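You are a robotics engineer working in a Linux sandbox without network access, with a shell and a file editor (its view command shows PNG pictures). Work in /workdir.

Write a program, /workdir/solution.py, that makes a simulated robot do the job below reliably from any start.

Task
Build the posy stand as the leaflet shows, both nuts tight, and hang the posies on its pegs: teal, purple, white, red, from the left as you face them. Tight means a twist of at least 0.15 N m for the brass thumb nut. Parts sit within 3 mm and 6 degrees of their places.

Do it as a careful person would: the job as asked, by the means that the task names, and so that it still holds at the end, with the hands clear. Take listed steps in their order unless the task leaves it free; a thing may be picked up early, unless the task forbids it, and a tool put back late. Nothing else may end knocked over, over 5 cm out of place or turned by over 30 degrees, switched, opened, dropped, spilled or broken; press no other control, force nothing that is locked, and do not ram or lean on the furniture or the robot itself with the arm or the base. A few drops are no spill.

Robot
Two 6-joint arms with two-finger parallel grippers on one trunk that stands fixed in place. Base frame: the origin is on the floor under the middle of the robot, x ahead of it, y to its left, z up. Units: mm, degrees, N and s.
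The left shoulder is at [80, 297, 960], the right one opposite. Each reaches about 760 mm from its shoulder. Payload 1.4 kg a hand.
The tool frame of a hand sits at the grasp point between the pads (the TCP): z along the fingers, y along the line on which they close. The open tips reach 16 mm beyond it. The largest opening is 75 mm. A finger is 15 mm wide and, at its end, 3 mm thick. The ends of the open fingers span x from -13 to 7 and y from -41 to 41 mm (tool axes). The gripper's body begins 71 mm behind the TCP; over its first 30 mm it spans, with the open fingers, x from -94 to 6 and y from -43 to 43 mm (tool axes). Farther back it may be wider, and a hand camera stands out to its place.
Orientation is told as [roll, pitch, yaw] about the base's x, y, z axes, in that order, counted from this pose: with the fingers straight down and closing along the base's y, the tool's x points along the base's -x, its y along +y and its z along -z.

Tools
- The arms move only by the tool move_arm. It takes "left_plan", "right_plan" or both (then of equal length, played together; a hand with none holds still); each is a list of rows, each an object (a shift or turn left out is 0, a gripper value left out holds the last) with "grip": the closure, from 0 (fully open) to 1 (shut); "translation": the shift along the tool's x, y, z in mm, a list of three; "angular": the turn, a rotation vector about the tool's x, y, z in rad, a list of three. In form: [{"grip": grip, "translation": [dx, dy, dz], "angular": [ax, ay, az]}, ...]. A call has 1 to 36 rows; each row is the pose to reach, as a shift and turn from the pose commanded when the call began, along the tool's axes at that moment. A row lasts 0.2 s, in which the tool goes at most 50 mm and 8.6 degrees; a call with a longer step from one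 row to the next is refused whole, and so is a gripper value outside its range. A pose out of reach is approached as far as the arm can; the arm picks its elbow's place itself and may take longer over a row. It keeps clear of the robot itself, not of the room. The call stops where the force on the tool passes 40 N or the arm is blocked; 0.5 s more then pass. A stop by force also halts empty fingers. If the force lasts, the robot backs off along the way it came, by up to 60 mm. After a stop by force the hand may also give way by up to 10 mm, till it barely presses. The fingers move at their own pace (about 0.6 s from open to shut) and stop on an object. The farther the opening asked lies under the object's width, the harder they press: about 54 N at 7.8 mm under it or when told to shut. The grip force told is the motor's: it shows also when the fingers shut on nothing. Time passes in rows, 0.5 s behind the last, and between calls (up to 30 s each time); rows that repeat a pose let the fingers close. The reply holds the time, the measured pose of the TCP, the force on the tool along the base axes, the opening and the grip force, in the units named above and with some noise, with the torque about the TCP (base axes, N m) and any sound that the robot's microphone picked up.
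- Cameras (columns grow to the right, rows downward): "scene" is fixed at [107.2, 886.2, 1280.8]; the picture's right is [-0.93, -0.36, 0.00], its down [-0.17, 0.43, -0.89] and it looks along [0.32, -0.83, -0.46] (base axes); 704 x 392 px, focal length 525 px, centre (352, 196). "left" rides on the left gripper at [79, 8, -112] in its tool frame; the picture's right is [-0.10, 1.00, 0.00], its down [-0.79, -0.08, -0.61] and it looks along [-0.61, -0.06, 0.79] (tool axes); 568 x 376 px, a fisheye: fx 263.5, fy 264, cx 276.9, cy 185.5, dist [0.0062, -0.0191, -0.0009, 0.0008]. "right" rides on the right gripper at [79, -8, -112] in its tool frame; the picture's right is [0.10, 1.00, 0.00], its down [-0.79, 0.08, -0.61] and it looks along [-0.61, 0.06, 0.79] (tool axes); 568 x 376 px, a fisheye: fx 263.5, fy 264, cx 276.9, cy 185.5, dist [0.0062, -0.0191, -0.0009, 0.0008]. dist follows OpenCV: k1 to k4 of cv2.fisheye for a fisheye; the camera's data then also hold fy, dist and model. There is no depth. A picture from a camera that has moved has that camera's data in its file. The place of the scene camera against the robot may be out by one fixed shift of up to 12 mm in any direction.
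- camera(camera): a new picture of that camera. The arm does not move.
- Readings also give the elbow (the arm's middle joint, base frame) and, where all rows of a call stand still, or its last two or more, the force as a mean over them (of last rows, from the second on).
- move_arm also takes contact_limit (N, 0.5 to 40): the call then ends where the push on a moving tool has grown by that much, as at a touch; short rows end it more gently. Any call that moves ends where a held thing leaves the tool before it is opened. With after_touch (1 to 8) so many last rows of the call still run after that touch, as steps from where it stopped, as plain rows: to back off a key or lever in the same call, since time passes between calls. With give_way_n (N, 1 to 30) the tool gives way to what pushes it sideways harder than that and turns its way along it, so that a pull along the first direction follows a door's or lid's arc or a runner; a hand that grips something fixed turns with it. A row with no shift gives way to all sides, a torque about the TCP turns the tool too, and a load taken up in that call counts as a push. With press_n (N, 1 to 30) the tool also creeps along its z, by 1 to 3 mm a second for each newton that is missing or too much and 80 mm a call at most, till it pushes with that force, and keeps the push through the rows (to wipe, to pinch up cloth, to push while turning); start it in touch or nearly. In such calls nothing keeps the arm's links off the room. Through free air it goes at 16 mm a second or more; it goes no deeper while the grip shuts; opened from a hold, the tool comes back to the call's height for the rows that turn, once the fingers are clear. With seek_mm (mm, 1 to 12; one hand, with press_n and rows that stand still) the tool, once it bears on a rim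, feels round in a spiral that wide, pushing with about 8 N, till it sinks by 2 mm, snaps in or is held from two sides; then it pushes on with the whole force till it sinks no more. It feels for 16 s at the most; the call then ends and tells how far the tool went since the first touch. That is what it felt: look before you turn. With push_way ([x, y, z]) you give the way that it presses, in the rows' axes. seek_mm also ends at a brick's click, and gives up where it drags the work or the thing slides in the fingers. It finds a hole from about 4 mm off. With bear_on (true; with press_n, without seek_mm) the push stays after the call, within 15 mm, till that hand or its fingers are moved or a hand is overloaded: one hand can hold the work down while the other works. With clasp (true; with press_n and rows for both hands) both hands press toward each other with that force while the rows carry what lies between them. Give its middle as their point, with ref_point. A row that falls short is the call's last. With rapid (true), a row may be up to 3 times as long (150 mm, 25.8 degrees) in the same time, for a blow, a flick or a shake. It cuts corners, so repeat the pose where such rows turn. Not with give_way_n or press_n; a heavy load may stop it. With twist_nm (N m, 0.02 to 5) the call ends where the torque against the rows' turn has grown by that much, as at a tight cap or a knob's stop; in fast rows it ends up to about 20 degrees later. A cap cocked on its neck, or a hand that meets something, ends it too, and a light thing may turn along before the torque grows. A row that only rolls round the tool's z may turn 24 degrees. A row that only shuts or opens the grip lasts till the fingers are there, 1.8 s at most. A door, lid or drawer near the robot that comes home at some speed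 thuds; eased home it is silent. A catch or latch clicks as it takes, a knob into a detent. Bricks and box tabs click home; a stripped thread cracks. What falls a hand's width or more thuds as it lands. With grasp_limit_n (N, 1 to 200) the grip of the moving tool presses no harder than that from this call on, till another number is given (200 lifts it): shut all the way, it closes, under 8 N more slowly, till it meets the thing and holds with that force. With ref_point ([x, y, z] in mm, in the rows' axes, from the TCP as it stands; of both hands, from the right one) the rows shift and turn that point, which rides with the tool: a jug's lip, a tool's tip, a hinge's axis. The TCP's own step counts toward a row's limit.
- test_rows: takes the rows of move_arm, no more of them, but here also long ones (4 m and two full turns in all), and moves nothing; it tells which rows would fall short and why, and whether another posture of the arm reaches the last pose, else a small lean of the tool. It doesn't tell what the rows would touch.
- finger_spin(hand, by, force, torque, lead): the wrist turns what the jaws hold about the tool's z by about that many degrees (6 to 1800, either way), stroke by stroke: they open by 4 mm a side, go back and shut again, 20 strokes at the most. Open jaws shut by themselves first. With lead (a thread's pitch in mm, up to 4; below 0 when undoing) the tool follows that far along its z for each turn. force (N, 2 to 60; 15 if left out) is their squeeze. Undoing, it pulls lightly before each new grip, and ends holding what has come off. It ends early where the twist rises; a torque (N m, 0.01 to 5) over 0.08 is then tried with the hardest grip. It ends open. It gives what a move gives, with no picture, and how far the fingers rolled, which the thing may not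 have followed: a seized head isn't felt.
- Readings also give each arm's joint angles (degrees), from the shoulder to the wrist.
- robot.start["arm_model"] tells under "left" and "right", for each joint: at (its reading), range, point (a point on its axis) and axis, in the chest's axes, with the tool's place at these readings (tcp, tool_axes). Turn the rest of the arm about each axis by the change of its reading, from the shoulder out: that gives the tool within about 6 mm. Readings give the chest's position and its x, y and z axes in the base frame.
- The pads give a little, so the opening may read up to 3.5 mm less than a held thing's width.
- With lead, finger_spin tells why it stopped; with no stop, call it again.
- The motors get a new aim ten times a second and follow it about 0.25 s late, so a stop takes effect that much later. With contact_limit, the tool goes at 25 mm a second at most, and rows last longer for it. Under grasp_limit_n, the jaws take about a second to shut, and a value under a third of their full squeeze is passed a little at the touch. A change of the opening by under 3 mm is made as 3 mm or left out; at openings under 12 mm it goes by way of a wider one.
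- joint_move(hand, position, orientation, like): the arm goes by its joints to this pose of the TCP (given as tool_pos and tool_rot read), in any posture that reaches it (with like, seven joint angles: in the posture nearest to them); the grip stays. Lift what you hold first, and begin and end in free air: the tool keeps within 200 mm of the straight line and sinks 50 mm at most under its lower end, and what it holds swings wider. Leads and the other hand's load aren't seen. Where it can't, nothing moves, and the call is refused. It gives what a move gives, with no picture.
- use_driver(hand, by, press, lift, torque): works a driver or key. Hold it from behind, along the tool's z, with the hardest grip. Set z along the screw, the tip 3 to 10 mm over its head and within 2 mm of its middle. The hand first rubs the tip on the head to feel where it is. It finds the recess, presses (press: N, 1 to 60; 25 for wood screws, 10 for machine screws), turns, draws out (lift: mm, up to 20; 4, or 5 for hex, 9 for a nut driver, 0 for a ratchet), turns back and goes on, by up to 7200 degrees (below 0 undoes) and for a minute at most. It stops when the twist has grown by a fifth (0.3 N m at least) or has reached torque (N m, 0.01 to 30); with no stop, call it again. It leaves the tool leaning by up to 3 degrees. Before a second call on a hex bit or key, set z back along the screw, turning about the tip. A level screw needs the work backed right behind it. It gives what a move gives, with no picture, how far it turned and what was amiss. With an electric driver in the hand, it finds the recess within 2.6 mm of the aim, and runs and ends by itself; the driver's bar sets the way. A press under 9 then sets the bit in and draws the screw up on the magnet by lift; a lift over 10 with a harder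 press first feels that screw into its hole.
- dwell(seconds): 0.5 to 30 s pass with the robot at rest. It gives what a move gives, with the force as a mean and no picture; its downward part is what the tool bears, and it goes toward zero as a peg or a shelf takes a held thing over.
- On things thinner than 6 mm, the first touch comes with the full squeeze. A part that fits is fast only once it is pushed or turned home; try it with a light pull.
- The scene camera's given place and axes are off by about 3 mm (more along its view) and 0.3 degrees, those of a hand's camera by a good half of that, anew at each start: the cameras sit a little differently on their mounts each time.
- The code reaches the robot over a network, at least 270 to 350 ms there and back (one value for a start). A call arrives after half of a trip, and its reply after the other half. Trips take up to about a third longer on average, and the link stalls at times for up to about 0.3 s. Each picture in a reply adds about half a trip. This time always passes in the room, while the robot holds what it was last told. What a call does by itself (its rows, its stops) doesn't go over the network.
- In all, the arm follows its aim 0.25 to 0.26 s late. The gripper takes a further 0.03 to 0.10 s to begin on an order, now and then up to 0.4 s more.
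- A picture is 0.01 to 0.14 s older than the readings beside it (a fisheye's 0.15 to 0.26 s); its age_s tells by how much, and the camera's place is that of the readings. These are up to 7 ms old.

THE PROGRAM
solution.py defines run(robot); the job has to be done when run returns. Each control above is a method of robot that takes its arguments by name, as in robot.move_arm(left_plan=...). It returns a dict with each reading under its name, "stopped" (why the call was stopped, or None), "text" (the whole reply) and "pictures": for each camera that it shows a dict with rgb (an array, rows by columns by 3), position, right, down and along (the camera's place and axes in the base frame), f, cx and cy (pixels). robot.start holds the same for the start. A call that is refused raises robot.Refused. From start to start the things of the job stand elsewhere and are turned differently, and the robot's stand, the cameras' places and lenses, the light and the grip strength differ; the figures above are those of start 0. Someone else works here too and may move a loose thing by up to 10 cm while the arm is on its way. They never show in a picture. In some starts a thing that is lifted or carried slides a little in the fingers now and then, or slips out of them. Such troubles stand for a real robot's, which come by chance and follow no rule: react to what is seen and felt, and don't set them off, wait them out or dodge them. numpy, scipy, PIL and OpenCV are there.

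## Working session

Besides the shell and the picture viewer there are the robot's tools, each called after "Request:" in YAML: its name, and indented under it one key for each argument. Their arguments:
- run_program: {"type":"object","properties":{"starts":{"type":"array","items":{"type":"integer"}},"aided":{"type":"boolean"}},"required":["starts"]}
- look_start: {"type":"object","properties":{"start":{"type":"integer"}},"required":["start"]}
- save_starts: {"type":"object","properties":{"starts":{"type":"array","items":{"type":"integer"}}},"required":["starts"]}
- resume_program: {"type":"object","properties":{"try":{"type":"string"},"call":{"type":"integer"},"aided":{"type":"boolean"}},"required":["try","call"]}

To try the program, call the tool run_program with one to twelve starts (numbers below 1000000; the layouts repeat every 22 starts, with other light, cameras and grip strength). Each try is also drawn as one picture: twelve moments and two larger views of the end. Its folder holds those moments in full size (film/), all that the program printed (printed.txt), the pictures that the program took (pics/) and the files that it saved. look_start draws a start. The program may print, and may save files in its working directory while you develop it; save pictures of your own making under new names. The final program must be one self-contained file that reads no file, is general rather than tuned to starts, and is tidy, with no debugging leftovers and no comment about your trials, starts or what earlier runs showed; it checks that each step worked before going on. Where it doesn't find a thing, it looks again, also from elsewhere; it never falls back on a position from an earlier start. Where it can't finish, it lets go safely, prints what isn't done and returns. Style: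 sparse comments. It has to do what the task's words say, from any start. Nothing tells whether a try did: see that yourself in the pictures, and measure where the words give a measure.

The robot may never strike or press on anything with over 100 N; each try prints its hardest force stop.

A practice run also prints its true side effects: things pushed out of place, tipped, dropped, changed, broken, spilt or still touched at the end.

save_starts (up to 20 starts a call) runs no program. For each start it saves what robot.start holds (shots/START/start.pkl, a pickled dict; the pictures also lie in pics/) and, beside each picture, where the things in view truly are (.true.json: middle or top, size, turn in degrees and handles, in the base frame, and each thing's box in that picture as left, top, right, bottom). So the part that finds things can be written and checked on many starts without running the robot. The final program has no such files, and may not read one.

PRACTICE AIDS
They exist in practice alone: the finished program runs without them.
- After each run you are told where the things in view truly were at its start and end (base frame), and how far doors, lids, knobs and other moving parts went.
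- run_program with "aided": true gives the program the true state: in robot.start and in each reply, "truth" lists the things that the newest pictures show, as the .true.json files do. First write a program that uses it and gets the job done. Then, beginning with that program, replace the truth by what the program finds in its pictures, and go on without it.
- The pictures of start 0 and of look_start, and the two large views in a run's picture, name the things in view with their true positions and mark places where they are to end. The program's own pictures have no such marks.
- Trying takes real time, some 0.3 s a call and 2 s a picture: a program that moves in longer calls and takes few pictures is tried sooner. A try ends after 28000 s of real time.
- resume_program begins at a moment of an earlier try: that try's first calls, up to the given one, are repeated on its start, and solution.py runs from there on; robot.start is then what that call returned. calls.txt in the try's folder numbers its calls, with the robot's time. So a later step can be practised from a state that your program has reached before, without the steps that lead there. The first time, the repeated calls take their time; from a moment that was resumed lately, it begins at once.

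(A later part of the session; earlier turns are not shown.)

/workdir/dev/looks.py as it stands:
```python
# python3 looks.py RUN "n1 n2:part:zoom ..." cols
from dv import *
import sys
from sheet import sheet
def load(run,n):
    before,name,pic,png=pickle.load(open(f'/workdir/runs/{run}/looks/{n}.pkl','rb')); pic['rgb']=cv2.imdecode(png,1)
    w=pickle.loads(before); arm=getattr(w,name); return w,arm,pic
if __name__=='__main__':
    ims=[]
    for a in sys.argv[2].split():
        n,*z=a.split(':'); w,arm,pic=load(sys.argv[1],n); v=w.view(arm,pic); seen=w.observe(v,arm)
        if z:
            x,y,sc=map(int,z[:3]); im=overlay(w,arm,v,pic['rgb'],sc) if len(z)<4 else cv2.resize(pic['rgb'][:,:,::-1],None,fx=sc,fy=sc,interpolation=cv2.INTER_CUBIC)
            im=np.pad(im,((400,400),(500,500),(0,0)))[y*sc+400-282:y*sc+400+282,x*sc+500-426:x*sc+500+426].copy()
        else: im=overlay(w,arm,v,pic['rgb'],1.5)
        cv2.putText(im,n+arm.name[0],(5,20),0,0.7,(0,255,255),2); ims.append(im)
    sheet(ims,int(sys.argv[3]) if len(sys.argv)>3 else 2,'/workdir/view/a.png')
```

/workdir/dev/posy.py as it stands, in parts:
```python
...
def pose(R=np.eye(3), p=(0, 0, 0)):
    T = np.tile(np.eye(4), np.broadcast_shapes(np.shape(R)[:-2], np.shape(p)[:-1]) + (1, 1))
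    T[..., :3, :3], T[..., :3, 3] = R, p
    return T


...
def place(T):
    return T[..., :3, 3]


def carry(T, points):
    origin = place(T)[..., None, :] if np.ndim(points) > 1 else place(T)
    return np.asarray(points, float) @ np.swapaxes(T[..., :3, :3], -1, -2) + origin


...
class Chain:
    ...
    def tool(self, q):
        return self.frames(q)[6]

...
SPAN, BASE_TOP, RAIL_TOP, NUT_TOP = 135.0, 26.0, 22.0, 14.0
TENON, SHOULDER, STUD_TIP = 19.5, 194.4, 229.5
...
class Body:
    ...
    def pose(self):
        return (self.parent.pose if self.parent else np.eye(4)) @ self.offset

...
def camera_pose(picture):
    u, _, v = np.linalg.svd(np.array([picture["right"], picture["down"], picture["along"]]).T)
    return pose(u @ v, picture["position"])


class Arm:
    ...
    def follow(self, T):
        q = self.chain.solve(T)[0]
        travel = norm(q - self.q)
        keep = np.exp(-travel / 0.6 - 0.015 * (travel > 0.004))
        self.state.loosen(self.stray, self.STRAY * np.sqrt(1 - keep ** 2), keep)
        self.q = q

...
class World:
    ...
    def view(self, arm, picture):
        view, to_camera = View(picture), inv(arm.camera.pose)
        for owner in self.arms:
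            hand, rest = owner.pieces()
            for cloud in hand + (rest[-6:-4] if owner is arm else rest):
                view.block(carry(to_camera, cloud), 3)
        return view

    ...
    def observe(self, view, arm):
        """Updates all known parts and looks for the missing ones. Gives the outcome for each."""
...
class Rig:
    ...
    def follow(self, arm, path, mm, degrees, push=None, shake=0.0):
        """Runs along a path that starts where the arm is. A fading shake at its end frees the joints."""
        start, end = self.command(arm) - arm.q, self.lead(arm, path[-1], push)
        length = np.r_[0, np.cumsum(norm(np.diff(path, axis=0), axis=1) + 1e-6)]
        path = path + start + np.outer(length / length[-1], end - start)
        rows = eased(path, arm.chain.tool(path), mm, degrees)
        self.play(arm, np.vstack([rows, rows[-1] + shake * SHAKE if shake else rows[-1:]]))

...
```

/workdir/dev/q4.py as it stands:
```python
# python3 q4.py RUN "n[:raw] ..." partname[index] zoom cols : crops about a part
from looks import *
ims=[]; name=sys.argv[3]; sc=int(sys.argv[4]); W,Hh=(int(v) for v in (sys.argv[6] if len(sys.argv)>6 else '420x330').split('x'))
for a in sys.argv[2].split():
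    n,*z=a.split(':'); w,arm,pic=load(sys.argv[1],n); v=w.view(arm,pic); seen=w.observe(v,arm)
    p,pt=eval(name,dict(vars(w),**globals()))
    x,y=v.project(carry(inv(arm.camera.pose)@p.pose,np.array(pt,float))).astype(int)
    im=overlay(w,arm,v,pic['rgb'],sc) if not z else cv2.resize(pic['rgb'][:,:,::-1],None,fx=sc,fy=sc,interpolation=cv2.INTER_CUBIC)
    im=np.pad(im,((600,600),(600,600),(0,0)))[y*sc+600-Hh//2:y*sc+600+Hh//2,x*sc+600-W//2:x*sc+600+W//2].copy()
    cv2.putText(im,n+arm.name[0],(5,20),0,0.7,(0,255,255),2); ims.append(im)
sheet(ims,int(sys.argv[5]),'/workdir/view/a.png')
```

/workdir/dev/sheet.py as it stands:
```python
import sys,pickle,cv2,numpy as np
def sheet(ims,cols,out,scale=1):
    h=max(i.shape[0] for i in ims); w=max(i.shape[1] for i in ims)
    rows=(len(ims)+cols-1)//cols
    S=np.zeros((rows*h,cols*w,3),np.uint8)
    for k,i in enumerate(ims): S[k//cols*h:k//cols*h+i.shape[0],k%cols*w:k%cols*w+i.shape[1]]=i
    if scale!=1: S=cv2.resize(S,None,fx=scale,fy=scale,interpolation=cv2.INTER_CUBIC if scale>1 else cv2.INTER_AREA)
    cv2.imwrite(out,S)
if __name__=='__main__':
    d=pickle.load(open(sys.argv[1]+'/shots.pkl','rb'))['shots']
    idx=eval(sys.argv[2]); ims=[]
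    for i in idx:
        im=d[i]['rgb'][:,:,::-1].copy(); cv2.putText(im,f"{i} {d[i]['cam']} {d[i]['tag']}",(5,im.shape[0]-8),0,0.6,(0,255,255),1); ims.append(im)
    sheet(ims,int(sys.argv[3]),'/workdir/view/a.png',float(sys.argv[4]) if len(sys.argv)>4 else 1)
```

```bash
cd /workdir/dev; cp frozen/posy.py posy_029like.py; cat > m6.py <<'E'
# offsets at descents
from looks import *
import re,os
def attempts(run):
    M={m[0]:m for m in pickle.load(open(f'/workdir/runs/{run}/motion.pkl','rb'))}
    step=None; out=[]
    for l in open(f'/workdir/runs/{run}/log.txt'):
        m=re.match(r'\[(\d+) \d+\] (.*)',l); n,t=int(m[1]),m[2]
        if t.startswith('STEP'): step=t.split(); aligned=False; lastlook=None
        if t.startswith('> align'): aligned=True; name=t.split()[2]; prev=None
        if t.startswith('look') and aligned: lastlook=n
        if t.strip().startswith('play') and aligned:
            held=M[n][6]
            if lastlook==n-1 and held in ('post','nut','rail') and M[n][1]==name:
                w,arm,pic=load(run,lastlook); arm.follow(camera_pose(pic)@inv(arm.camera.local)); w.observe(w.view(arm,pic),arm)
                a=getattr(w,name); part=a.held
                if part is None: continue
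                before=part.pose; D=a.chain.tool(M[n][5])@inv(a.chain.tool(M[n][2])); after=pose(p=place(before)+place(D@before)-place(before))@pose((D@before)[:3,:3])
                if held=='post':
                    pt=np.zeros(3); tg=carry(w.base.pose,(int(step[-1])*SPAN,0,26))
                elif held=='nut':
                    pt=np.zeros(3); tg=min((carry(p.pose,STUD_TIP*X) for p in w.posts),key=lambda s:norm(s-place(before)))
                else:
                    tg=max((carry(p.pose,STUD_TIP*X) for p in w.posts),key=lambda s:norm(s-a.chain.root)); pt=min((SPAN*X,-SPAN*X),key=lambda p:norm(carry(before,p)-tg))
                cmd=place(a.chain.tool(M[n][4][-1]))[2]-place(a.chain.tool(M[n][3]))[2]
                if cmd<-7: out.append((held,n,carry(before,pt)-tg,carry(after,pt)-tg))
    return out
if __name__=='__main__':
    from multiprocessing import Pool
    with Pool(2) as P: R=P.map(attempts,sys.argv[1:],1)
    for kind in ('post','rail','nut'):
        for run,r in zip(sys.argv[1:],R):
            for h,n,b,a in r:
                if h==kind: print(run,h,n,b.round(1),a.round(1),round(norm(a[:2]),1),'IN' if a[2]<-3 else '')
E
export OMP_NUM_THREADS=1 OPENBLAS_NUM_THREADS=1; python3 m6.py 029_start2{00,01,03,05,06,08,09,10} 2>&1 | cut -c5- | awk '{printf "%-75s%s", $0, (NR%2?"":"\n")}'
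```

```text
iprocessing.pool.RemoteTraceback:                                                                                                                     
result = (True, func(*args, **kwds))                                                       ~~~~^^^^^^^^^^^^^^^                                        
le "/workdir/dev/m6.py", line 12, in attempts                              if t.strip().startswith('play') and aligned:                               
                                    ^^^^^^^                                undLocalError: cannot access local variable 'aligned' where it is not associated with a value
                                                                                                                                                      
above exception was the direct cause of the following exception:                                                                                      
eback (most recent call last):                                             le "/workdir/dev/m6.py", line 30, in <module>                              
with Pool(2) as P: R=P.map(attempts,sys.argv[1:],1)                                             ~~~~~^^^^^^^^^^^^^^^^^^^^^^^^^                        
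raise self._value                                                          undLocalError: cannot access local variable 'aligned' where it is not associated with a value
```

```bash
cd /workdir/dev; rm posy_029like.py; sed -i 's/step=None; out=\[\]/step=None; out=[]; aligned=False/' m6.py; export OMP_NUM_THREADS=1 OPENBLAS_NUM_THREADS=1; python3 m6.py 029_start2{00,01,03,05,06,08,09,10} 2>&1 | cut -c10- | awk '{printf "%-70s%s", $0, (NR%2?"":"\n")}'
```

```text
200 post 72 [0.5 0.4 5.2] [ 0.3  0.2 -7.7] 0.3 IN                     200 post 115 [-1.1  0.1  4.5] [ 1.2 -0.8 -6. ] 1.5 IN                 
201 post 60 [0.2 0.3 3.7] [-0.9 -0.9 -6.7] 1.2 IN                     201 post 99 [ 0.6 -0.1  5.1] [ 2.4  0.4 -1.1] 2.4                     
201 post 106 [0.4 0.7 5. ] [-0.2  0.4 -8.5] 0.4 IN                    203 post 50 [-0.6 -0.5  5.6] [ 3.4 -1.9 -0.1] 3.9                     
203 post 58 [-0.8 -0.4  4.2] [ 2.1 -3.  -0.4] 3.7                     203 post 62 [-0.8 -0.2  5.4] [ 0.7  0.1 -7.1] 0.7 IN                  
203 post 103 [ 0.9 -0.6  5. ] [ 0.7  0.2 -3. ] 0.7 IN                 203 post 107 [-0.4 -0.3  5.4] [ 0.9 -0.2 -6.4] 1.0 IN                 
205 post 58 [ 0.4 -0.1  6. ] [ 0.1 -0.9 -6.5] 0.9 IN                  205 post 122 [-0.3 -0.1  5.6] [ 0.4  0.2 -6.3] 0.5 IN                 
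206 post 66 [-0.3  0.8  4.9] [ 1.   0.5 -6.5] 1.1 IN                  206 post 118 [-0.3  0.5  5.5] [ 2.1  0.5 -2. ] 2.2                    
206 post 122 [-0.6  0.3  4.9] [-0.4  0.4 -8.1] 0.5 IN                 208 post 66 [-0.   0.4  7.3] [ 1.2  0.5 -4.2] 1.3 IN                  
208 post 99 [ 0.6 -0.1  5.2] [ 1.2  0.4 -5.9] 1.3 IN                  209 post 66 [-0.3 -0.3  3.7] [-1.4 -1.4 -0.9] 2.0                     
209 post 77 [2.3 0.2 5.9] [ 4.4 -2.5  0.6] 5.1                        209 post 90 [1.5 0.2 6.5] [ 1.5 -4.3  0.8] 4.6                        
209 post 102 [1.6 0.7 4.2] [ 4.1 -3.   0.6] 5.0                       209 post 114 [1.3 1.3 3.1] [ 1.  -2.6  0.4] 2.8                       
209 post 127 [ 1.5 -0.1  4.7] [ 1.7 -4.4  0.3] 4.7                    209 post 132 [-171.7  305.4   31.1] [-174.2  303.1   -5.8] 349.6 IN   
209 post 161 [1.6 0.4 4.9] [ 3.7 -3.4  0.8] 5.0                       209 post 173 [ 2.2 -0.4  3.8] [ 2.6 -3.2  0.2] 4.1                    
209 post 184 [ 2.3 -0.   3.5] [ 2.  -3.1 -0. ] 3.7                    209 post 197 [ 2.5 -0.4  7.7] [ 0.5 -2.5  0.6] 2.5                    
209 post 208 [ 2.6 -0.1  6. ] [ 3.1 -3.8  1. ] 4.9                    209 post 221 [3.  0.6 5.2] [ 3.7 -2.7  0. ] 4.6                       
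209 post 226 [-197.7  278.1   31.2] [-198.9  277.    -5.4] 341.0 IN   209 post 259 [2.3 1.2 6.4] [ 3.  -3.   0.3] 4.2                       
209 post 270 [ 2.2 -0.1  5. ] [ 3.2 -3.3  0.2] 4.5                    209 post 283 [1.3 1.1 5. ] [ 1.5 -3.   0.8] 3.3                       
209 post 295 [ 1.8 -0.2  4.1] [ 2.8 -3.   0.6] 4.1                    209 post 307 [ 2.3 -0.4  4.3] [ 2.3 -2.7  0.4] 3.6                    
209 post 320 [ 2.6 -0.3  3.8] [-3.1 -2.2 -4.7] 3.8 IN                 209 post 362 [0.9 0.2 5.1] [ 2.5 -0.9 -1.9] 2.7                       
209 post 367 [0.5 1.2 4.7] [ 2.9 -0.2 -2.4] 2.9                       209 post 371 [0.3 0.7 4.2] [ 2.1  0.  -7.9] 2.1 IN                    
210 post 67 [-0.4 -1.   5.4] [ 1.2 -0.6 -1.2] 1.4                     210 post 71 [ 0.2 -0.4  5.9] [ 0.2  0.4 -7.7] 0.5 IN                  
210 post 111 [-0.5 -0.3  5. ] [-0.  -0.2 -7.6] 0.2 IN                 200 rail 192 [-0.4  1.4  1.6] [ 0.6  0.9 -8. ] 1.1 IN                 
201 rail 161 [0.9 1.  4.4] [ 0.4 -4.1 -1.5] 4.1                       201 rail 165 [ 1.1 -0.2  4.1] [ 1.2 -2.3 -1.6] 2.6                    
201 rail 170 [0.8 0.4 2.9] [ 1.5 -4.5 -1.8] 4.7                       201 rail 175 [0.9 0.2 5.5] [ 1.7 -2.3 -1.2] 2.8                       
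201 rail 179 [1.  0.8 4. ] [ 1.1 -1.9 -1.4] 2.2                       201 rail 183 [0.9 0.1 4.5] [ -1.   -0.4 -11.4] 1.1 IN                 
203 rail 137 [-1.3  0.4  3.5] [ 1.2  0.5 -4.7] 1.3 IN                 205 rail 213 [ 0.4 -0.1  3.6] [ 1.2  0.5 -7.3] 1.3 IN                 
206 rail 226 [ 0.8 -1.   4.1] [ 0.9 -4.6 -1. ] 4.7                    206 rail 237 [ 1.2 -0.2  4.6] [ 0.6  1.2 -9.2] 1.3 IN                 
208 rail 217 [0.7 0.2 1.8] [-0.2  0.7 -8.9] 0.7 IN                    209 rail 461 [2.1 1.4 3.3] [ 0.8 -3.6 -0.6] 3.7                       
209 rail 473 [2.  2.2 2.3] [ 2.1 -4.  -0.5] 4.5                       209 rail 485 [2.5 1.4 3.7] [ 2.3 -3.2 -0.5] 4.0                       
209 rail 496 [2.6 1.2 3.3] [ 0.4 -2.7 -0.7] 2.8                       209 rail 508 [0.8 1.7 6. ] [ 3.3 -2.8 -0.8] 4.3                       
209 rail 520 [2.5 0.4 3.8] [ 0.3 -1.  -1.1] 1.0                       209 rail 532 [2.6 0.6 5.1] [ 1.7 -4.3 -1. ] 4.6                       
209 rail 544 [2.4 1.4 6.1] [ 3.3 -0.8 -1. ] 3.4                       209 rail 549 [-114.4  133.2 -188.7] [-116.9  131.9 -227.3] 176.3 IN   
209 rail 580 [ 3.2 -0.2  4.3] [-0.2 -2.  -0.8] 2.1                    209 rail 592 [ 1.2 -0.4  5.9] [ 1.6 -3.9 -0.4] 4.2                    
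209 rail 603 [2.4 1.  3.8] [ 1.6 -3.7 -0. ] 4.0                       209 rail 614 [2.  0.5 2.5] [ 0.8 -4.3 -0.7] 4.4                       
209 rail 627 [2.1 0.2 6.8] [-0.1 -6.4 -0.7] 6.4                       209 rail 639 [3.2 0.8 2.3] [ 1.  -3.3 -0.6] 3.5                       
209 rail 652 [1.2 1.1 2.2] [ 4.1 -0.7 -0.5] 4.2                       209 rail 665 [3.4 1.2 4.3] [ 3.7 -9.5 -0.6] 10.2                      
209 rail 670 [-120.6  135.  -190.8] [-120.8  134.5 -226.4] 180.8 IN   209 rail 700 [2.5 1.4 5.2] [ 1.5 -4.4  0. ] 4.7                       
209 rail 711 [2.2 1.2 3.6] [-0.1 -3.3 -0.2] 3.3                       209 rail 724 [2.9 1.1 2.9] [ 1.2 -3.1  0.3] 3.3                       
209 rail 736 [2.4 0.7 4.9] [ 2.5 -3.6 -0.1] 4.4                       209 rail 745 [1.1 0.4 3.6] [-0.7 -3.5  0. ] 3.5                       
209 rail 757 [1.5 0.2 4.2] [ 1.2 -4.2 -0. ] 4.3                       209 rail 770 [2.1 1.2 3.7] [ 0.2 -5.  -0.1] 5.0                       
209 rail 781 [2.6 0.9 5.8] [-0.8 -2.   0.1] 2.2                       209 rail 785 [-120.3  171.1 -189.2] [-123.4  172.2 -227.1] 211.9 IN   
209 rail 815 [2.1 0.  5.1] [ 1.2 -4.   0.2] 4.2                       209 rail 828 [2.  1.6 4.6] [ 1.4 -2.8  0. ] 3.2                       
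209 rail 840 [3.1 0.7 5.8] [ 0.9 -4.3  0.1] 4.4                       209 rail 852 [2.1 0.5 2.8] [ 1.  -4.4 -0.3] 4.5                       
209 rail 864 [2.7 0.2 5.2] [ 1.4 -2.8  0. ] 3.1                       209 rail 876 [ 2.4 -0.1  4.9] [ 1.3 -3.8  0.3] 4.0                    
209 rail 887 [2.9 0.9 2.7] [ 3.7 -6.8  0.1] 7.7                       209 rail 900 [1.9 0.5 3. ] [-1.5 -1.7 -0.2] 2.3                       
209 rail 905 [-93.2  36.4 -36. ] [-90.3  37.6 -13.3] 97.8 IN          209 rail 908 [-102.    90.8  -94.8] [ -88.5  108.3 -110. ] 139.9 IN   
209 rail 911 [ -79.1  108.1 -149.4] [ -78.8  106.6 -140.7] 132.6 IN   209 rail 914 [-110.6  154.2 -147.4] [-113.5  144.3 -126. ] 183.6 IN   
209 rail 917 [ -93.9  148.9 -154.3] [ -93.8  143.3 -144.3] 171.3 IN   209 rail 920 [ -67.2  143.9 -173.6] [ -71.7  147.6 -171.6] 164.1 IN   
209 rail 923 [ -78.3  142.4 -155. ] [ -73.5  140.8 -154.3] 158.9 IN   209 rail 926 [-100.1  149.1 -159.6] [ -93.3  142.5 -145. ] 170.3 IN   
209 rail 929 [ -81.4  140.8 -169.5] [ -83.1  142.7 -167.1] 165.1 IN   209 rail 932 [ -92.9  149.  -156.4] [ -88.8  141.9 -140.6] 167.4 IN   
209 rail 935 [ -79.4  141.8 -174.1] [ -81.4  143.9 -173.8] 165.3 IN   209 rail 938 [-100.2  137.  -164.6] [ -97.3  134.5 -154.9] 166.0 IN   
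209 rail 941 [ -94.8  135.3 -170.2] [ -96.8  135.7 -168.1] 166.7 IN   209 rail 944 [-105.1  135.3 -168.4] [-104.1  133.  -158.7] 168.9 IN   
209 rail 947 [-109.5  142.2 -163.5] [-107.3  135.3 -150.8] 172.7 IN   209 rail 950 [-106.8  143.2 -167.1] [-104.3  136.2 -156.3] 171.6 IN   
209 rail 953 [-121.7  149.9 -173.3] [-121.5  147.  -173.4] 190.7 IN   209 rail 957 [-117.3  150.5 -170.5] [-104.9  144.5 -156.4] 178.6 IN   
209 rail 960 [-116.2  158.8 -170.7] [-109.5  152.2 -156. ] 187.5 IN   210 rail 173 [-0.7  0.6  5. ] [-0.4  0.5 -8.3] 0.7 IN                 
200 nut 219 [0.6 0.6 3.1] [-1.4 -0.1 -8.1] 1.4 IN                     200 nut 405 [-0.1  0.6  2.6] [-0.9  0.4 -7.4] 0.9 IN                  
201 nut 213 [ 0.2 -2.3  3.2] [ 1.1  1.9 -0.9] 2.2                     201 nut 220 [ 0.1 -0.2  4.5] [ 0.8 -0.2 -6.7] 0.8 IN                  
201 nut 358 [0.6 0.1 4.4] [-1.6 -0.7 -5.9] 1.8 IN                     203 nut 162 [ 0.3 -0.4  2.8] [ 1.7  1.2 -2. ] 2.1                     
203 nut 170 [-0.1  0.3  4.8] [ 4.1  0.9 -2.4] 4.2                     203 nut 180 [-0.7  0.9  3.4] [ 2.3  0.8 -1.9] 2.4                     
203 nut 189 [-1.   0.5  3.6] [ 4.3  1.6 -2.8] 4.5                     203 nut 194 [-0.6  0.2  4.8] [ 3.3  2.  -2. ] 3.8                     
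203 nut 201 [-0.3  0.5  3.6] [ 1.5 -0.4 -2.3] 1.6                     203 nut 205 [-0.7  0.2  3.8] [ 3.9 -0.9 -2.2] 4.0                     
203 nut 209 [0.3 0.1 3.7] [ 2.6  0.9 -2.6] 2.7                        203 nut 213 [-132.    15.9 -189.8] [-130.3   16.6 -227.3] 131.3 IN    
203 nut 307 [-1.1  1.   7.6] [0.6 0.7 1.8] 0.9                        203 nut 318 [0.4 0.4 4.9] [1.5 1.1 0.6] 1.9                           
203 nut 329 [-2.8  0.9  2.1] [2.8 1.6 1.1] 3.3                        203 nut 340 [0.9 1.  3. ] [2.5 0.6 0.6] 2.6                           
203 nut 351 [-0.   0.5  5.4] [ 2.2 -0.1  0.8] 2.2                     203 nut 362 [-0.2  1.   3.3] [1.3 0.4 0.3] 1.4                        
203 nut 372 [-0.6  0.8  3.2] [ 0.2 -0.1  0.6] 0.2                     203 nut 383 [1.4 0.7 7.6] [ 0.6  1.2 -0.1] 1.3                        
205 nut 240 [0.1 0.6 2.1] [-0.8  0.8 -6.2] 1.1 IN                     205 nut 392 [-0.2 -0.6  2.9] [ 0.7 -1.6 -7. ] 1.7 IN                  
206 nut 269 [-2.1 -1.3  4.3] [ 1.1  1.9 -1. ] 2.2                     206 nut 277 [-0.5 -0.   3.3] [ 4.1  1.9 -1. ] 4.5                     
206 nut 288 [-1.9 -1.4  3.3] [ 1.5  2.2 -1.1] 2.7                     206 nut 299 [-1.7  0.   3.8] [ 2.8  2.1 -1.1] 3.5                     
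206 nut 309 [-1.5 -1.4  4.4] [ 4.5  2.8 -1.2] 5.3                     206 nut 319 [-1.7 -0.2  2.9] [ 0.7  1.8 -1.2] 1.9                     
206 nut 330 [-1.5 -0.9  3.8] [ 5.   2.9 -1. ] 5.8                     206 nut 340 [-1.2 -0.5  4.2] [ 4.9  2.8 -1.4] 5.6                     
206 nut 344 [ -36.   -85.3 -187.1] [ -34.2  -83.1 -223.5] 89.9 IN     206 nut 371 [-1.3 -0.4  4. ] [ 2.1  2.5 -1.6] 3.2                     
206 nut 381 [-1.6  0.3  2.9] [ 2.2  2.1 -1.1] 3.0                     206 nut 391 [-1.9 -0.8  2.8] [ 1.9  3.  -1.6] 3.5                     
206 nut 400 [-1.3  0.6  4.1] [ 2.5  3.1 -1.3] 4.0                     206 nut 410 [-1.3 -1.1  4.4] [ 2.5  1.6 -1.4] 2.9                     
206 nut 420 [-1.1 -0.   4.7] [ 3.9  3.5 -1.2] 5.3                     206 nut 431 [-2.3 -1.   3. ] [ 0.3  1.6 -1.6] 1.6                     
206 nut 440 [-1.4 -0.4  4.2] [ 6.   2.2 -1.1] 6.4                     206 nut 444 [  10.   -89.4 -188.5] [  12.   -88.6 -223.4] 89.4 IN     
206 nut 471 [-0.9 -0.4  3.8] [ 1.3  1.9 -4.6] 2.3 IN                  206 nut 480 [-1.   0.7  4.3] [ 0.7  0.7 -4.5] 1.0 IN                  
206 nut 491 [-2.9 -2.1  2. ] [ 4.1  3.  -0.7] 5.0                     206 nut 501 [-1.1 -0.   3.7] [ 1.8  1.5 -1. ] 2.3                     
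206 nut 510 [-1.6 -1.3  3.8] [ 2.1  2.4 -1. ] 3.2                     206 nut 519 [-1.1  1.   4.5] [ 3.9  2.5 -0.9] 4.6                     
206 nut 528 [-1.9 -1.3  2.8] [ 3.8  3.8 -0.9] 5.4                     206 nut 539 [-0.6  1.1  4. ] [ 2.4  2.7 -4.5] 3.6 IN                  
208 nut 250 [-0.3 -0.1  4.1] [ 2.1 -2.2 -1.4] 3.0                     208 nut 255 [ 0.5 -0.5  5. ] [ 2.  -2.9 -1.6] 3.5                     
208 nut 265 [-0.8 -0.2  3. ] [ 2.3 -1.3 -1.6] 2.6                     208 nut 270 [ 0.3 -0.1  5.3] [ 0.8 -2.4 -1.8] 2.5                     
208 nut 279 [-0.4  0.6  5.1] [ 0.6 -2.  -1.7] 2.1                     208 nut 283 [-0.  -0.8  3.9] [ 2.6 -1.7 -1.8] 3.0                     
208 nut 293 [-0.3  0.1  5.4] [ 2.9 -2.6 -0.9] 3.9                     208 nut 301 [ 0.3 -0.1  3.8] [ 3.8  0.4 -1.5] 3.8                     
208 nut 305 [ 116.    55.6 -186.7] [ 117.9   54.5 -224. ] 129.9 IN    208 nut 330 [-0.1  0.1  2.7] [ 2.  -0.5 -1.4] 2.1                     
208 nut 338 [-0.  -0.5  2.9] [ 2.  -1.9 -1.5] 2.7                     208 nut 347 [-0.7 -0.3  4.2] [ 1.3 -0.9 -1.4] 1.6                     
208 nut 352 [-0.3 -0.3  4.6] [ 2.  -1.4 -1.5] 2.4                     208 nut 361 [-0.5  0.4  1.8] [ 1.8 -1.1 -1.3] 2.1                     
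208 nut 371 [-0.7 -0.2  3.5] [ 3.4 -0.  -1.6] 3.4                     208 nut 381 [-0.3 -0.2  4.8] [ 0.1 -0.4 -5.1] 0.5 IN                  
210 nut 202 [0.2 0.3 3.8] [-1.1 -1.6 -7.2] 2.0 IN                     210 nut 366 [-0.4  0.3  4.2] [-1.7  3.1 -6.6] 3.5 IN                  
```

```bash
cd /workdir/runs; sed -n '/STEP fit_rail/,/STEP start_nut/p' 029_start206/log.txt | tail -22 | cut -c1-180; echo; sed -n '/STEP fit_rail/,/STEP start_nut/p' 029_start208/log.txt | tail -20 | cut -c1-180; echo;  sed -n '/STEP fit_rail/,/STEP start_nut/p' 029_start210/log.txt | tail -16 | cut -c1-180; cd ../dev; python3 looks.py 029_start208 "215 216 225 226" 2
```

```text
[227 689]   play left 11 [ 428.6  112.7 1005.8    1.3  -33.   -88.1] lag [-0.07 -0.46 -0.27 -0.23 -0.25 -0.12] F [-0.2, 0.4, -1.7] T 0.0 w 21.7
[228 692]   play left 10 [ 428.7  111.7 1007.8    1.3  -33.   -88. ] lag [ 0.05 -0.56  0.2  -0.51 -0.29  0.13] F [0.8, -0.2, -1.8] T -0.01 w 21.7
[229 692] look left base+1.00/1.00 rail+0.83/0.52 teal+0.66/0.67 white+0.77/0.84 red+0.93/0.88 nut+0.99/0.98 nut+0.77/0.77 0.4s
[230 692] look right rail+0.77/0.45 post+0.83/0.65 0.2s
[231 696]   play left 10 [ 428.5  112.6 1007.1    1.4  -33.1  -88.1] lag [-0.07 -0.41 -0.15 -0.35 -0.24  0.03] F [0.2, -0.5, -0.1] T -0.02 w 21.7
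[232 696] look left base+1.00/1.00 rail+0.80/0.49 teal+0.65/0.65 white+0.69/0.78 red+0.92/0.90 nut+1.00/1.00 nut+0.71/0.74 0.2s
[233 696] look right rail+0.78/0.45 post+0.83/0.65 0.4s
[234 701]   play left 10 [ 428.3  112.2 1007.7    1.6  -33.   -88.2] lag [ 0.03 -0.27 -0.22 -0.29 -0.37  0.1 ] F [3.2, -0.8, 0.5] T -0.01 w 21.7
[235 701] look left base+1.00/1.00 rail+0.76/0.46 teal+0.69/0.71 white+0.92/0.94 red+0.89/0.87 nut+1.00/1.00 nut+0.78/0.78 0.3s
[236 701] look right rail+0.78/0.45 post+0.87/0.70 0.3s
[237 706]   play left 15 [429.3 112.6 996.6   1.7 -32.1 -88.2] lag [-0.02 -0.2  -0.31 -0.21 -0.44  0.08] F [-0.2, 0.5, -1.7] T -0.01 w 21.7
[238 710]   play left 14 [430.3 114.9 991.9   2.7 -34.4 -88.5] lag [-0.03  0.15  0.22 -0.47 -1.03  0.11] F [-0.7, -1.0, 0.5] T 0.05 w 21.7
[239 715]   play left 20 [433.9 109.4 979.4   4.6 -36.7 -90.1] lag [-0.04  1.18  1.34  0.26  0.63  0.11] F [0.1, -0.4, 6.3] T 0.03 w 21.7
[240 718]   play left 11 [433.2 107.9 979.3   4.6 -36.9 -90.2] lag [0.11 1.51 1.38 0.71 1.15 0.14] F [0.7, 0.1, 6.3] T -0.02 w 21.7
[241 722]   play left 13 [432.  107.5 978.6   4.  -37.2 -89.8] lag [0.02 1.99 1.71 1.12 2.28 0.26] F [0.5, 0.0, 7.9] T 0.01 w 21.7
[242 725]   play left 13 [432.4 107.  980.1   4.2 -37.7 -90.2] lag [-0.1  -0.34  0.01 -0.43  0.05 -0.19] F [0.5, 0.2, 0.5] T -0.01 w 21.7
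[242 725] > let_go left 42
[243 727]   play left 2 [432.5 107.1 980.1   4.2 -37.7 -90.2] lag [-0.12 -0.36  0.04 -0.45  0.06 -0.21] F [0.5, 0.6, -0.3] T 0.02 w 42.6
[244 729]   play left 8 [ 429.5  130.8 1018.8    4.2  -37.5  -90.1] lag [ 0.19 -0.04 -0.57  0.6  -0.3   0.28] F [-0.5, 0.7, -0.2] T 0.01 w 42.6
[245 729] look left rail!0.37/0.03 teal!0.66/0.69 purple!0.65/0.74 white!0.77/0.78 red!0.77/0.77 nut!0.73/0.72 nut!1.00/1.00 0.3s
[246 729] look right  0.3s
[246 729] STEP start_nut nut 1

[209 670]   play left 12 [ 442.9  124.  1004.8   -0.1  -22.7  -67.9] lag [ 0.03 -0.61 -0.35 -0.17 -0.08 -0.05] F [-0.2, 0.8, -1.4] T -0.01 w 21.4
[210 673]   play left 10 [ 443.1  124.  1007.9    0.2  -23.   -67.8] lag [ 0.02 -0.46 -0.08 -0.25 -0.07  0.04] F [0.2, -0.5, -1.2] T 0.01 w 21.4
[211 673] look left base+1.00/1.00 rail+0.84/0.51 purple!0.36/0.39 white+1.00/1.00 nut+0.66/0.64 0.4s
[212 673] look right rail+0.75/0.50 post+0.91/0.88 0.3s
[213 678]   play left 10 [ 442.8  125.6 1008.    -0.1  -23.   -67.6] lag [-0.14 -0.37 -0.16 -0.34  0.    0.04] F [-0.6, -0.6, -1.1] T 0.04 w 21.4
[214 680]   play left 10 [ 443.3  124.5 1005.8   -0.1  -22.9  -67.6] lag [-0.04 -0.53 -0.39  0.03 -0.09  0.16] F [0.7, -0.7, -1.1] T 0.01 w 21.4
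[215 680] look left base+1.00/1.00 rail+0.83/0.49 purple!0.29/0.35 white+1.00/1.00 nut+0.78/0.73 0.3s
[216 680] look right rail+0.66/0.42 post+0.87/0.64 0.3s
[217 686]   play left 15 [442.9 124.3 996.9   0.1 -21.9 -67.8] lag [ 0.07 -0.49 -0.05 -0.32 -0.28  0.1 ] F [-1.0, 0.6, -1.1] T 0.0 w 21.4
[218 689]   play left 14 [442.2 127.4 990.4   0.5 -24.2 -67.9] lag [ 0.   -0.18  0.12 -0.78 -0.78  0.01] F [-3.1, 0.7, 0.4] T 0.0 w 21.4
[219 694]   play left 20 [446.2 123.8 979.1   2.1 -26.8 -68.6] lag [ 0.02  1.35  0.96  0.2  -0.1   0.21] F [-0.6, -0.7, 6.3] T 0.02 w 21.4
[220 697]   play left 11 [446.2 122.5 978.9   1.8 -27.  -68.8] lag [0.02 1.4  1.43 0.29 0.48 0.01] F [-1.4, 0.4, 4.9] T -0.02 w 21.4
[221 700]   play left 12 [445.8 122.2 978.3   1.6 -27.1 -68.5] lag [-0.02  2.08  1.54  1.1   0.91  0.29] F [-0.5, 0.2, 8.1] T 0.01 w 21.4
[222 704]   play left 13 [446.7 122.2 980.6   1.9 -27.4 -68.7] lag [-0.08 -0.4   0.16 -0.5  -0.03 -0.15] F [-0.5, 0.5, -1.9] T 0.0 w 21.4
[222 704] > let_go left 42
[223 705]   play left 2 [447.6 121.3 980.4   2.2 -27.5 -68.8] lag [ 0.04 -0.4   0.07 -0.1  -0.18 -0.03] F [1.0, -1.1, -0.1] T 0.01 w 42.4
[224 708]   play left 8 [ 439.8  137.8 1025.3    2.2  -27.3  -68.7] lag [ 0.08 -0.25  0.01  0.07 -0.22  0.23] F [-1.1, -1.4, -0.6] T 0.02 w 42.4
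[225 708] look left base+0.94/0.62 rail!0.42/0.05 teal+0.81/0.87 purple+0.99/0.99 white+0.97/0.97 nut+0.89/0.88 0.4s
[226 708] look right  0.3s
[226 708] STEP start_nut nut 1

[167 506]   play left 10 [ 442.5   94.4 1006.9   -0.1  -32.7  -87.1] lag [-0.02  0.01 -0.8  -0.18 -0.28 -0.14] F [-1.4, 0.1, -2.4] T -0.02 w 21.5
[168 506] look left rail+0.76/0.38 teal+0.87/0.85 purple+0.89/0.89 white+1.00/1.00 nut+0.99/0.98 nut+0.96/0.94 0.3s
[169 506] look right rail+0.89/0.79 post+0.81/0.64 0.3s
[170 511]   play left 10 [ 442.8   94.1 1007.     0.   -32.8  -86.9] lag [-0.03  0.15 -1.    0.1  -0.28  0.1 ] F [-1.0, 0.6, -0.8] T 0.03 w 21.5
[171 511] look left rail+0.79/0.43 teal+0.96/0.96 purple+0.87/0.87 white+0.80/0.84 nut+1.00/1.00 nut+0.93/0.93 0.4s
[172 511] look right rail+0.87/0.73 post+0.78/0.64 0.3s
[173 516]   play left 15 [443.3  93.4 996.3  -0.1 -31.9 -87.2] lag [-0.06 -0.26 -0.31 -0.48 -0.14 -0.22] F [-0.9, -0.4, -0.9] T -0.04 w 21.5
[174 520]   play left 14 [443.6  94.6 986.7   0.  -34.3 -87.2] lag [-0.03 -0.22 -0.42 -0.39 -0.41 -0.19] F [-0.2, 0.7, -1.3] T 0.0 w 21.5
[175 525]   play left 20 [443.1  94.8 962.8   0.  -34.7 -87.1] lag [ 0.    0.26 -0.44  0.01 -0.14 -0.07] F [-0.5, 0.4, -1.4] T -0.02 w 21.5
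[176 528]   play left 10 [443.5  93.8 963.5   0.1 -34.7 -87.1] lag [ 0.12 -0.13 -0.49 -0.12 -0.38  0.16] F [0.4, -0.8, 0.1] T -0.03 w 21.5
[176 528] > let_go left 42
[177 529]   play left 2 [444.8  93.7 965.4   0.4 -34.9 -87.2] lag [ 0.04 -0.11 -0.18 -0.15 -0.31  0.16] F [-0.9, 0.1, -0.6] T 0.01 w 42.5
[178 531]   play left 8 [ 443.6  115.3 1004.9    0.5  -34.7  -87.3] lag [ 0.22  0.21 -1.19  0.91 -0.23  0.15] F [0.3, -1.0, -0.6] T 0.03 w 42.5
[179 531] look left base+1.00/1.00 rail+0.87/0.53 teal+0.81/0.80 purple+0.64/0.67 white+0.95/0.93 nut+1.00/1.00 nut+0.96/0.93 0.4s
[180 531] look right rail+0.89/0.73 0.3s
[180 531] STEP start_nut nut 1
```

View /workdir/view/a.png

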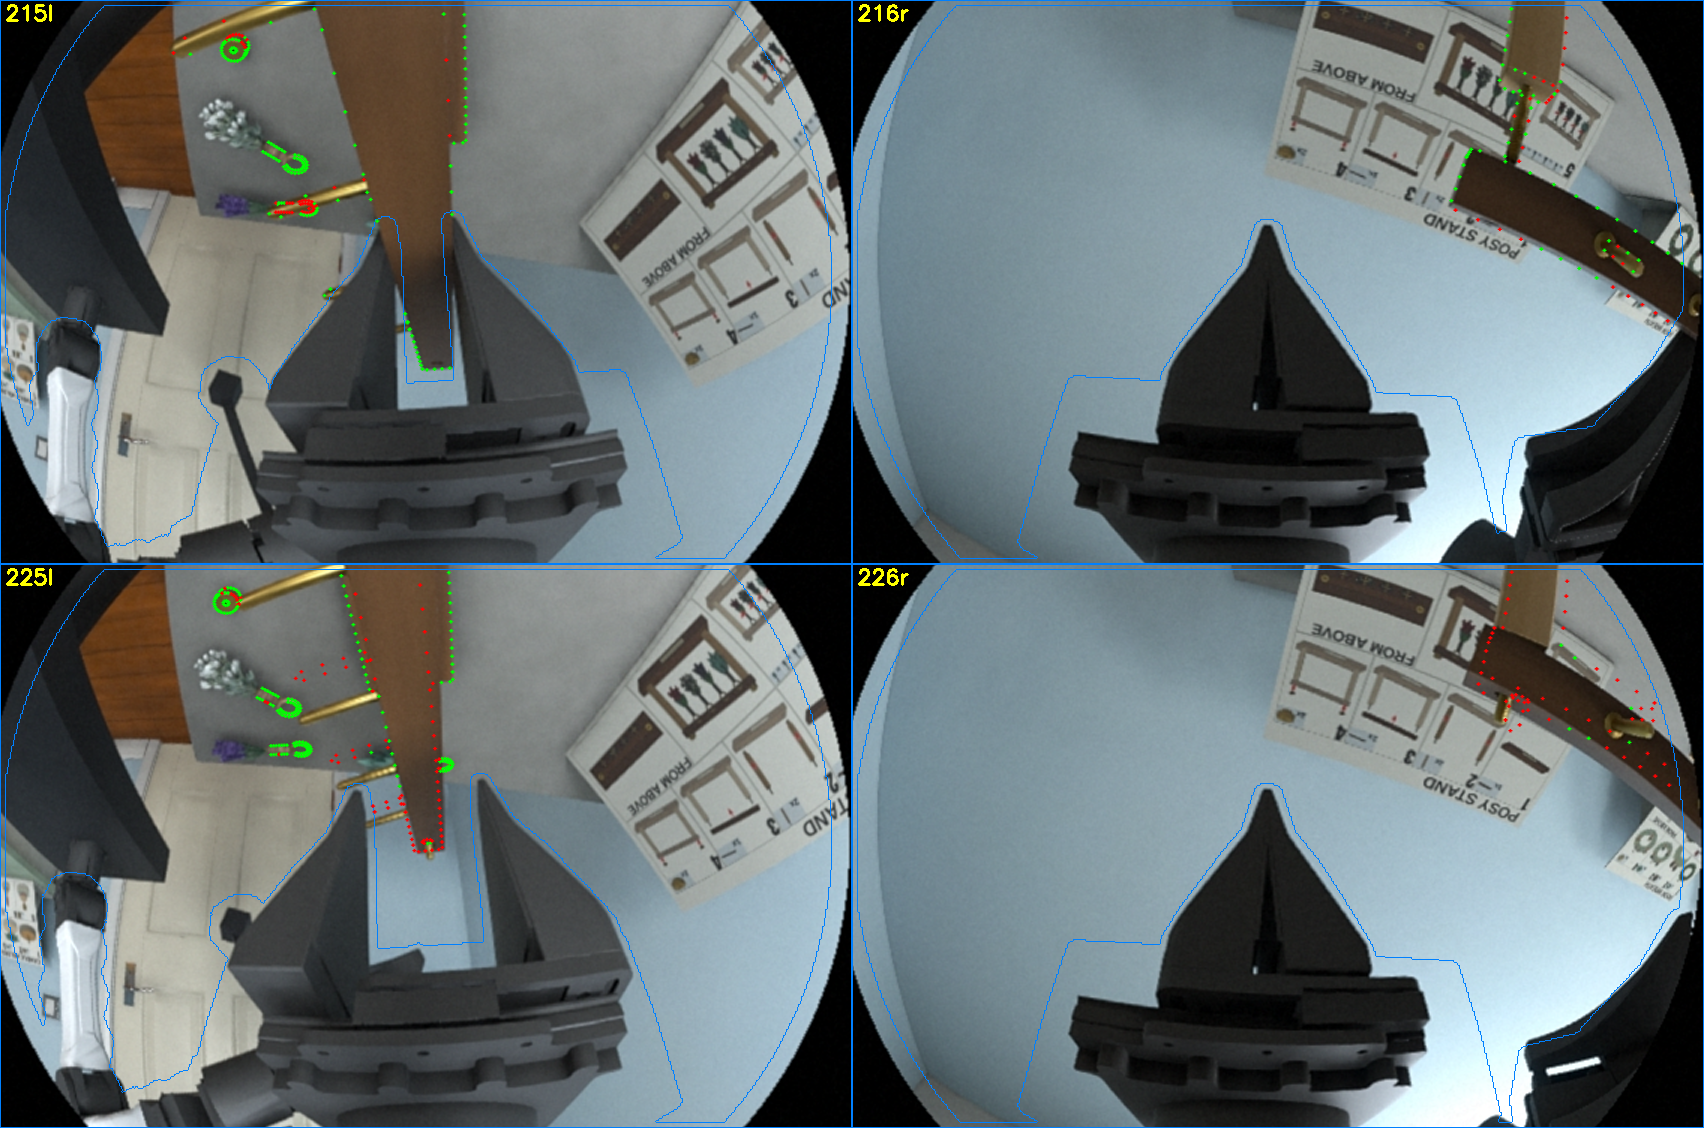

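```bash
cd /workdir/runs; sed -n '/STEP start_nut/,$p' 029_start203/log.txt | grep -v '> align' | sed -n '1,45p' | cut -c1-180; cd ../dev; export OMP_NUM_THREADS=1;  python3 q4.py 029_start203 "158 161 161:r 169 169:r 193 193:r 306 306:r 317 317:r 371" "nuts[0] if right.held is nuts[0] or left.held is nuts[0] else nuts[1],(0,0,0)" 4 4
```

```text
[144 426] STEP start_nut nut 1
[144 426] > start_nut nut 1
[144 426] > plan nut
[144 426] > pick right nut
[145 432]   play right 2 [ 459.4 -184.4 1036.3    7.2  -59.5  -26.5] lag [ 0.19 -0.06  0.05 -0.06 -0.27  0.15] F [-0.4, -1.5, 0.1] T 0.02 w 44.9
[147 443]   play right 47 [ 302.  -140.4  805.9    0.   -34.7  119.8] lag [ 0.11  0.39 -0.13 -0.23  0.33 -0.02] F [-0.6, -0.9, 0.6] T 0.0 w 44.9
[147 443] > confirm right nut
[148 443] look right base+0.84/0.34 rail+0.91/0.86 post+0.94/0.90 white+1.00/1.00 nut+0.98/0.95 0.3s
[149 446]   play right 2 [ 302.1 -140.4  806.1    0.2  -34.7  119.8] lag [ 0.11  0.39 -0.13 -0.23  0.33 -0.02] F [0.7, 0.2, -0.2] T 0.0 w 44.9
[150 449]   play right 12 [ 302.3 -138.5  787.1    0.1  -35.   121.5] lag [ 0.03 -0.15 -0.05  0.19  0.01 -0.12] F [2.2, 1.7, -1.3] T -0.03 w 44.9
[151 452]   play right 14 [ 302.  -137.2  760.     0.1  -35.1  121.7] lag [-0.16 -0.11  0.11 -0.01 -0.08 -0.13] F [0.3, -0.3, -0.6] T -0.06 w 44.9
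[152 455]   play right 10 [ 301.3 -138.8  759.3   -0.1  -34.8  121.8] lag [-0.06  0.07 -0.43  0.48  0.09 -0.04] F [-0.4, 0.0, 0.1] T 0.04 w 44.9
[153 457]   play right 2 [ 301.4 -138.5  759.4   -0.1  -34.8  121.9] lag [-0.11  0.04 -0.33  0.39  0.09  0.01] F [-0.4, -1.0, -0.2] T 0.01 w 21.1
[154 460]   play right 9 [ 301.4 -138.1  803.     0.3  -34.9  121.5] lag [-0.14 -0.56  0.1   0.18  0.14 -0.33] F [0.4, 0.5, -0.4] T 0.02 w 21.1
[156 473]   play right 55 [ 467.3 -133.  1019.6    0.1  -34.7  -22.1] lag [-0.04 -0.01  0.14 -0.42 -0.33  0.01] F [0.0, -0.9, -1.6] T -0.01 w 21.1
[156 473] > check_hold right
[157 473] look right rail+0.81/0.60 post+0.92/0.49 teal+0.95/0.91 red+1.00/1.00 nut+0.81/0.68 0.4s
[159 483]   play right 37 [ 469.  -140.4 1005.9   -0.5  -36.1   45.7] lag [-0.05 -0.15  0.   -0.3   0.34 -0.3 ] F [-0.8, -1.0, -0.6] T -0.01 w 21.1
[160 486]   play right 10 [ 469.1 -140.   999.6   -0.5  -36.1   46.1] lag [-0.04 -0.29 -0.11 -0.15  0.14  0.09] F [1.2, 0.1, 0.6] T 0.0 w 21.1
[161 486] look right base+0.96/0.92 rail+0.72/0.52 post+0.81/0.65 post+0.95/0.39 nut+0.72/0.64 nut+0.94/0.91 0.4s
[162 491]   play right 20 [ 470.6 -138.8  994.6   -1.   -36.8   46.2] lag [-0.1   0.38  0.35  0.56 -0.01 -0.28] F [0.3, -0.1, 0.4] T 0.0 w 21.1
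[163 498]   play right 29 [ 467.6 -135.4 1006.3   -0.6  -36.    -5.5] lag [ 0.14 -0.03 -0.23 -0.02 -0.33  0.38] F [0.3, -1.0, 0.1] T 0.02 w 21.1
[164 501]   play right 10 [ 467.1 -134.2 1001.6   -0.6  -36.1   -5.7] lag [-0.1  -0.14 -0.02 -0.15 -0.12  0.05] F [-1.1, -0.5, -1.3] T 0.01 w 21.1
[165 504]   play right 10 [ 467.1 -134.9  999.2   -0.7  -36.    -5.7] lag [-0.04 -0.17 -0.44  0.19 -0.14  0.1 ] F [1.3, 0.5, 0.1] T -0.01 w 21.1
[166 504] look right base+1.00/1.00 rail+0.80/0.55 post+0.99/0.97 teal+1.00/1.00 nut+0.91/0.81 0.4s
[167 508]   play right 10 [ 467.  -136.7 1002.3   -0.7  -36.3   -5.9] lag [ 0.13  0.18 -0.36 -0.03 -0.11  0.27] F [-2.9, -0.7, -1.2] T 0.0 w 21.1
[168 511]   play right 10 [ 467.1 -134.3 1001.2   -0.8  -36.2   -6. ] lag [-0.16 -0.16  0.01 -0.29  0.14 -0.11] F [0.1, 0.7, -0.5] T 0.01 w 21.1
[169 511] look right base+1.00/1.00 rail+0.83/0.63 post+0.96/0.89 teal+1.00/1.00 nut+0.90/0.81 0.2s
[170 516]   play right 21 [ 471.3 -134.1  994.3   -0.1  -37.2   -6.3] lag [0.05 0.29 0.38 0.9  0.25 0.14] F [0.8, 0.1, 1.9] T -0.01 w 21.1
[171 523]   play right 29 [ 468.7 -140.4 1007.4   -0.7  -36.1   45.8] lag [-0.1   0.01  0.05 -0.43  0.38 -0.23] F [-1.3, -0.6, -1.3] T -0.01 w 21.1
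[172 526]   play right 10 [ 469.7 -141.3 1001.6   -0.6  -36.3   46.1] lag [ 0.2  -0.05 -0.06 -0.25 -0.1   0.26] F [2.0, 0.9, -0.1] T -0.01 w 21.1
[173 529]   play right 10 [ 469.5 -140.2 1000.5   -0.6  -36.2   46. ] lag [ 0.06 -0.12 -0.12 -0.15  0.05  0.09] F [0.2, -1.0, -1.1] T 0.02 w 21.1
[174 529] look right base+0.96/0.95 rail+0.75/0.49 post+0.82/0.65 post+0.95/0.84 nut+0.72/0.64 nut+1.00/1.00 0.4s
[175 533]   play right 10 [ 469.5 -139.  1000.6   -0.5  -36.2   46.2] lag [-0.01 -0.1  -0.16 -0.07 -0.1   0.1 ] F [0.2, 0.6, 0.1] T 0.01 w 21.1
[176 533] look right base+0.96/0.92 rail+0.79/0.57 post+0.85/0.65 post+0.94/0.83 nut+0.74/0.67 nut+0.95/0.92 0.4s
[177 537]   play right 10 [ 469.6 -140.3  999.5   -0.5  -35.8   45.7] lag [ 0.   -0.24 -0.16 -0.14  0.18 -0.  ] F [1.3, 0.1, -0.9] T -0.01 w 21.1
[178 540]   play right 10 [ 469.4 -139.9  999.9   -0.3  -36.    45.8] lag [ 0.05 -0.18 -0.24 -0.05 -0.06 -0.02] F [0.6, 0.8, 0.4] T 0.0 w 21.1
[179 540] look right base+0.96/0.94 rail+0.75/0.52 post+0.82/0.65 post+0.90/0.75 nut+0.75/0.68 nut+1.00/1.00 0.4s
[180 546]   play right 20 [ 471.5 -139.5  994.8   -1.   -36.9   46.2] lag [ 0.09  0.39  0.33  0.68 -0.22  0.08] F [1.2, -0.2, 1.9] T 0.02 w 21.1
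[181 552]   play right 29 [ 468.3 -135.2 1007.3   -0.5  -36.    -5.7] lag [ 0.1  -0.   -0.06 -0.13 -0.26  0.47] F [-0.1, -0.2, 0.1] T 0.02 w 21.1
[182 555]   play right 10 [ 468.3 -134.7 1001.    -0.5  -36.    -6.1] lag [-0.04 -0.31  0.1  -0.22  0.03 -0.01] F [0.3, -0.2, -0.4] T -0.01 w 21.1
[183 555] look right base+1.00/1.00 rail+0.79/0.57 post+0.96/0.90 teal+1.00/1.00 nut+0.86/0.74 0.4s
[184 559]   play right 10 [ 467.8 -136.4 1000.6   -0.4  -35.8   -6.1] lag [ 0.22 -0.15 -0.12 -0.23 -0.33  0.22] F [-0.8, -0.1, 0.4] T 0.03 w 21.1
[185 562]   play right 10 [ 467.3 -134.4 1000.    -0.4  -36.1   -6.3] lag [-0.1  -0.09 -0.4   0.09 -0.02 -0.08] F [2.1, 1.1, 0.7] T 0.05 w 21.1
[186 562] look right base+1.00/1.00 rail+0.80/0.54 post+0.99/0.97 teal+1.00/1.00 nut+0.86/0.74 0.3sTraceback (most recent call last):
  File "/workdir/dev/q4.py", line 5, in <module>
    n,*z=a.split(':'); w,arm,pic=load(sys.argv[1],n); v=w.view(arm,pic); seen=w.observe(v,arm)
                                 ~~~~^^^^^^^^^^^^^^^
  File "/workdir/dev/looks.py", line 6, in load
    before,name,pic,png=pickle.load(open(f'/workdir/runs/{run}/looks/{n}.pkl','rb')); pic['rgb']=cv2.imdecode(png,1)
                                    ~~~~^^^^^^^^^^^^^^^^^^^^^^^^^^^^^^^^^^^^^^^^^^^
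FileNotFoundError: [Errno 2] No such file or directory: '/workdir/runs/029_start203/looks/158.pkl'
```

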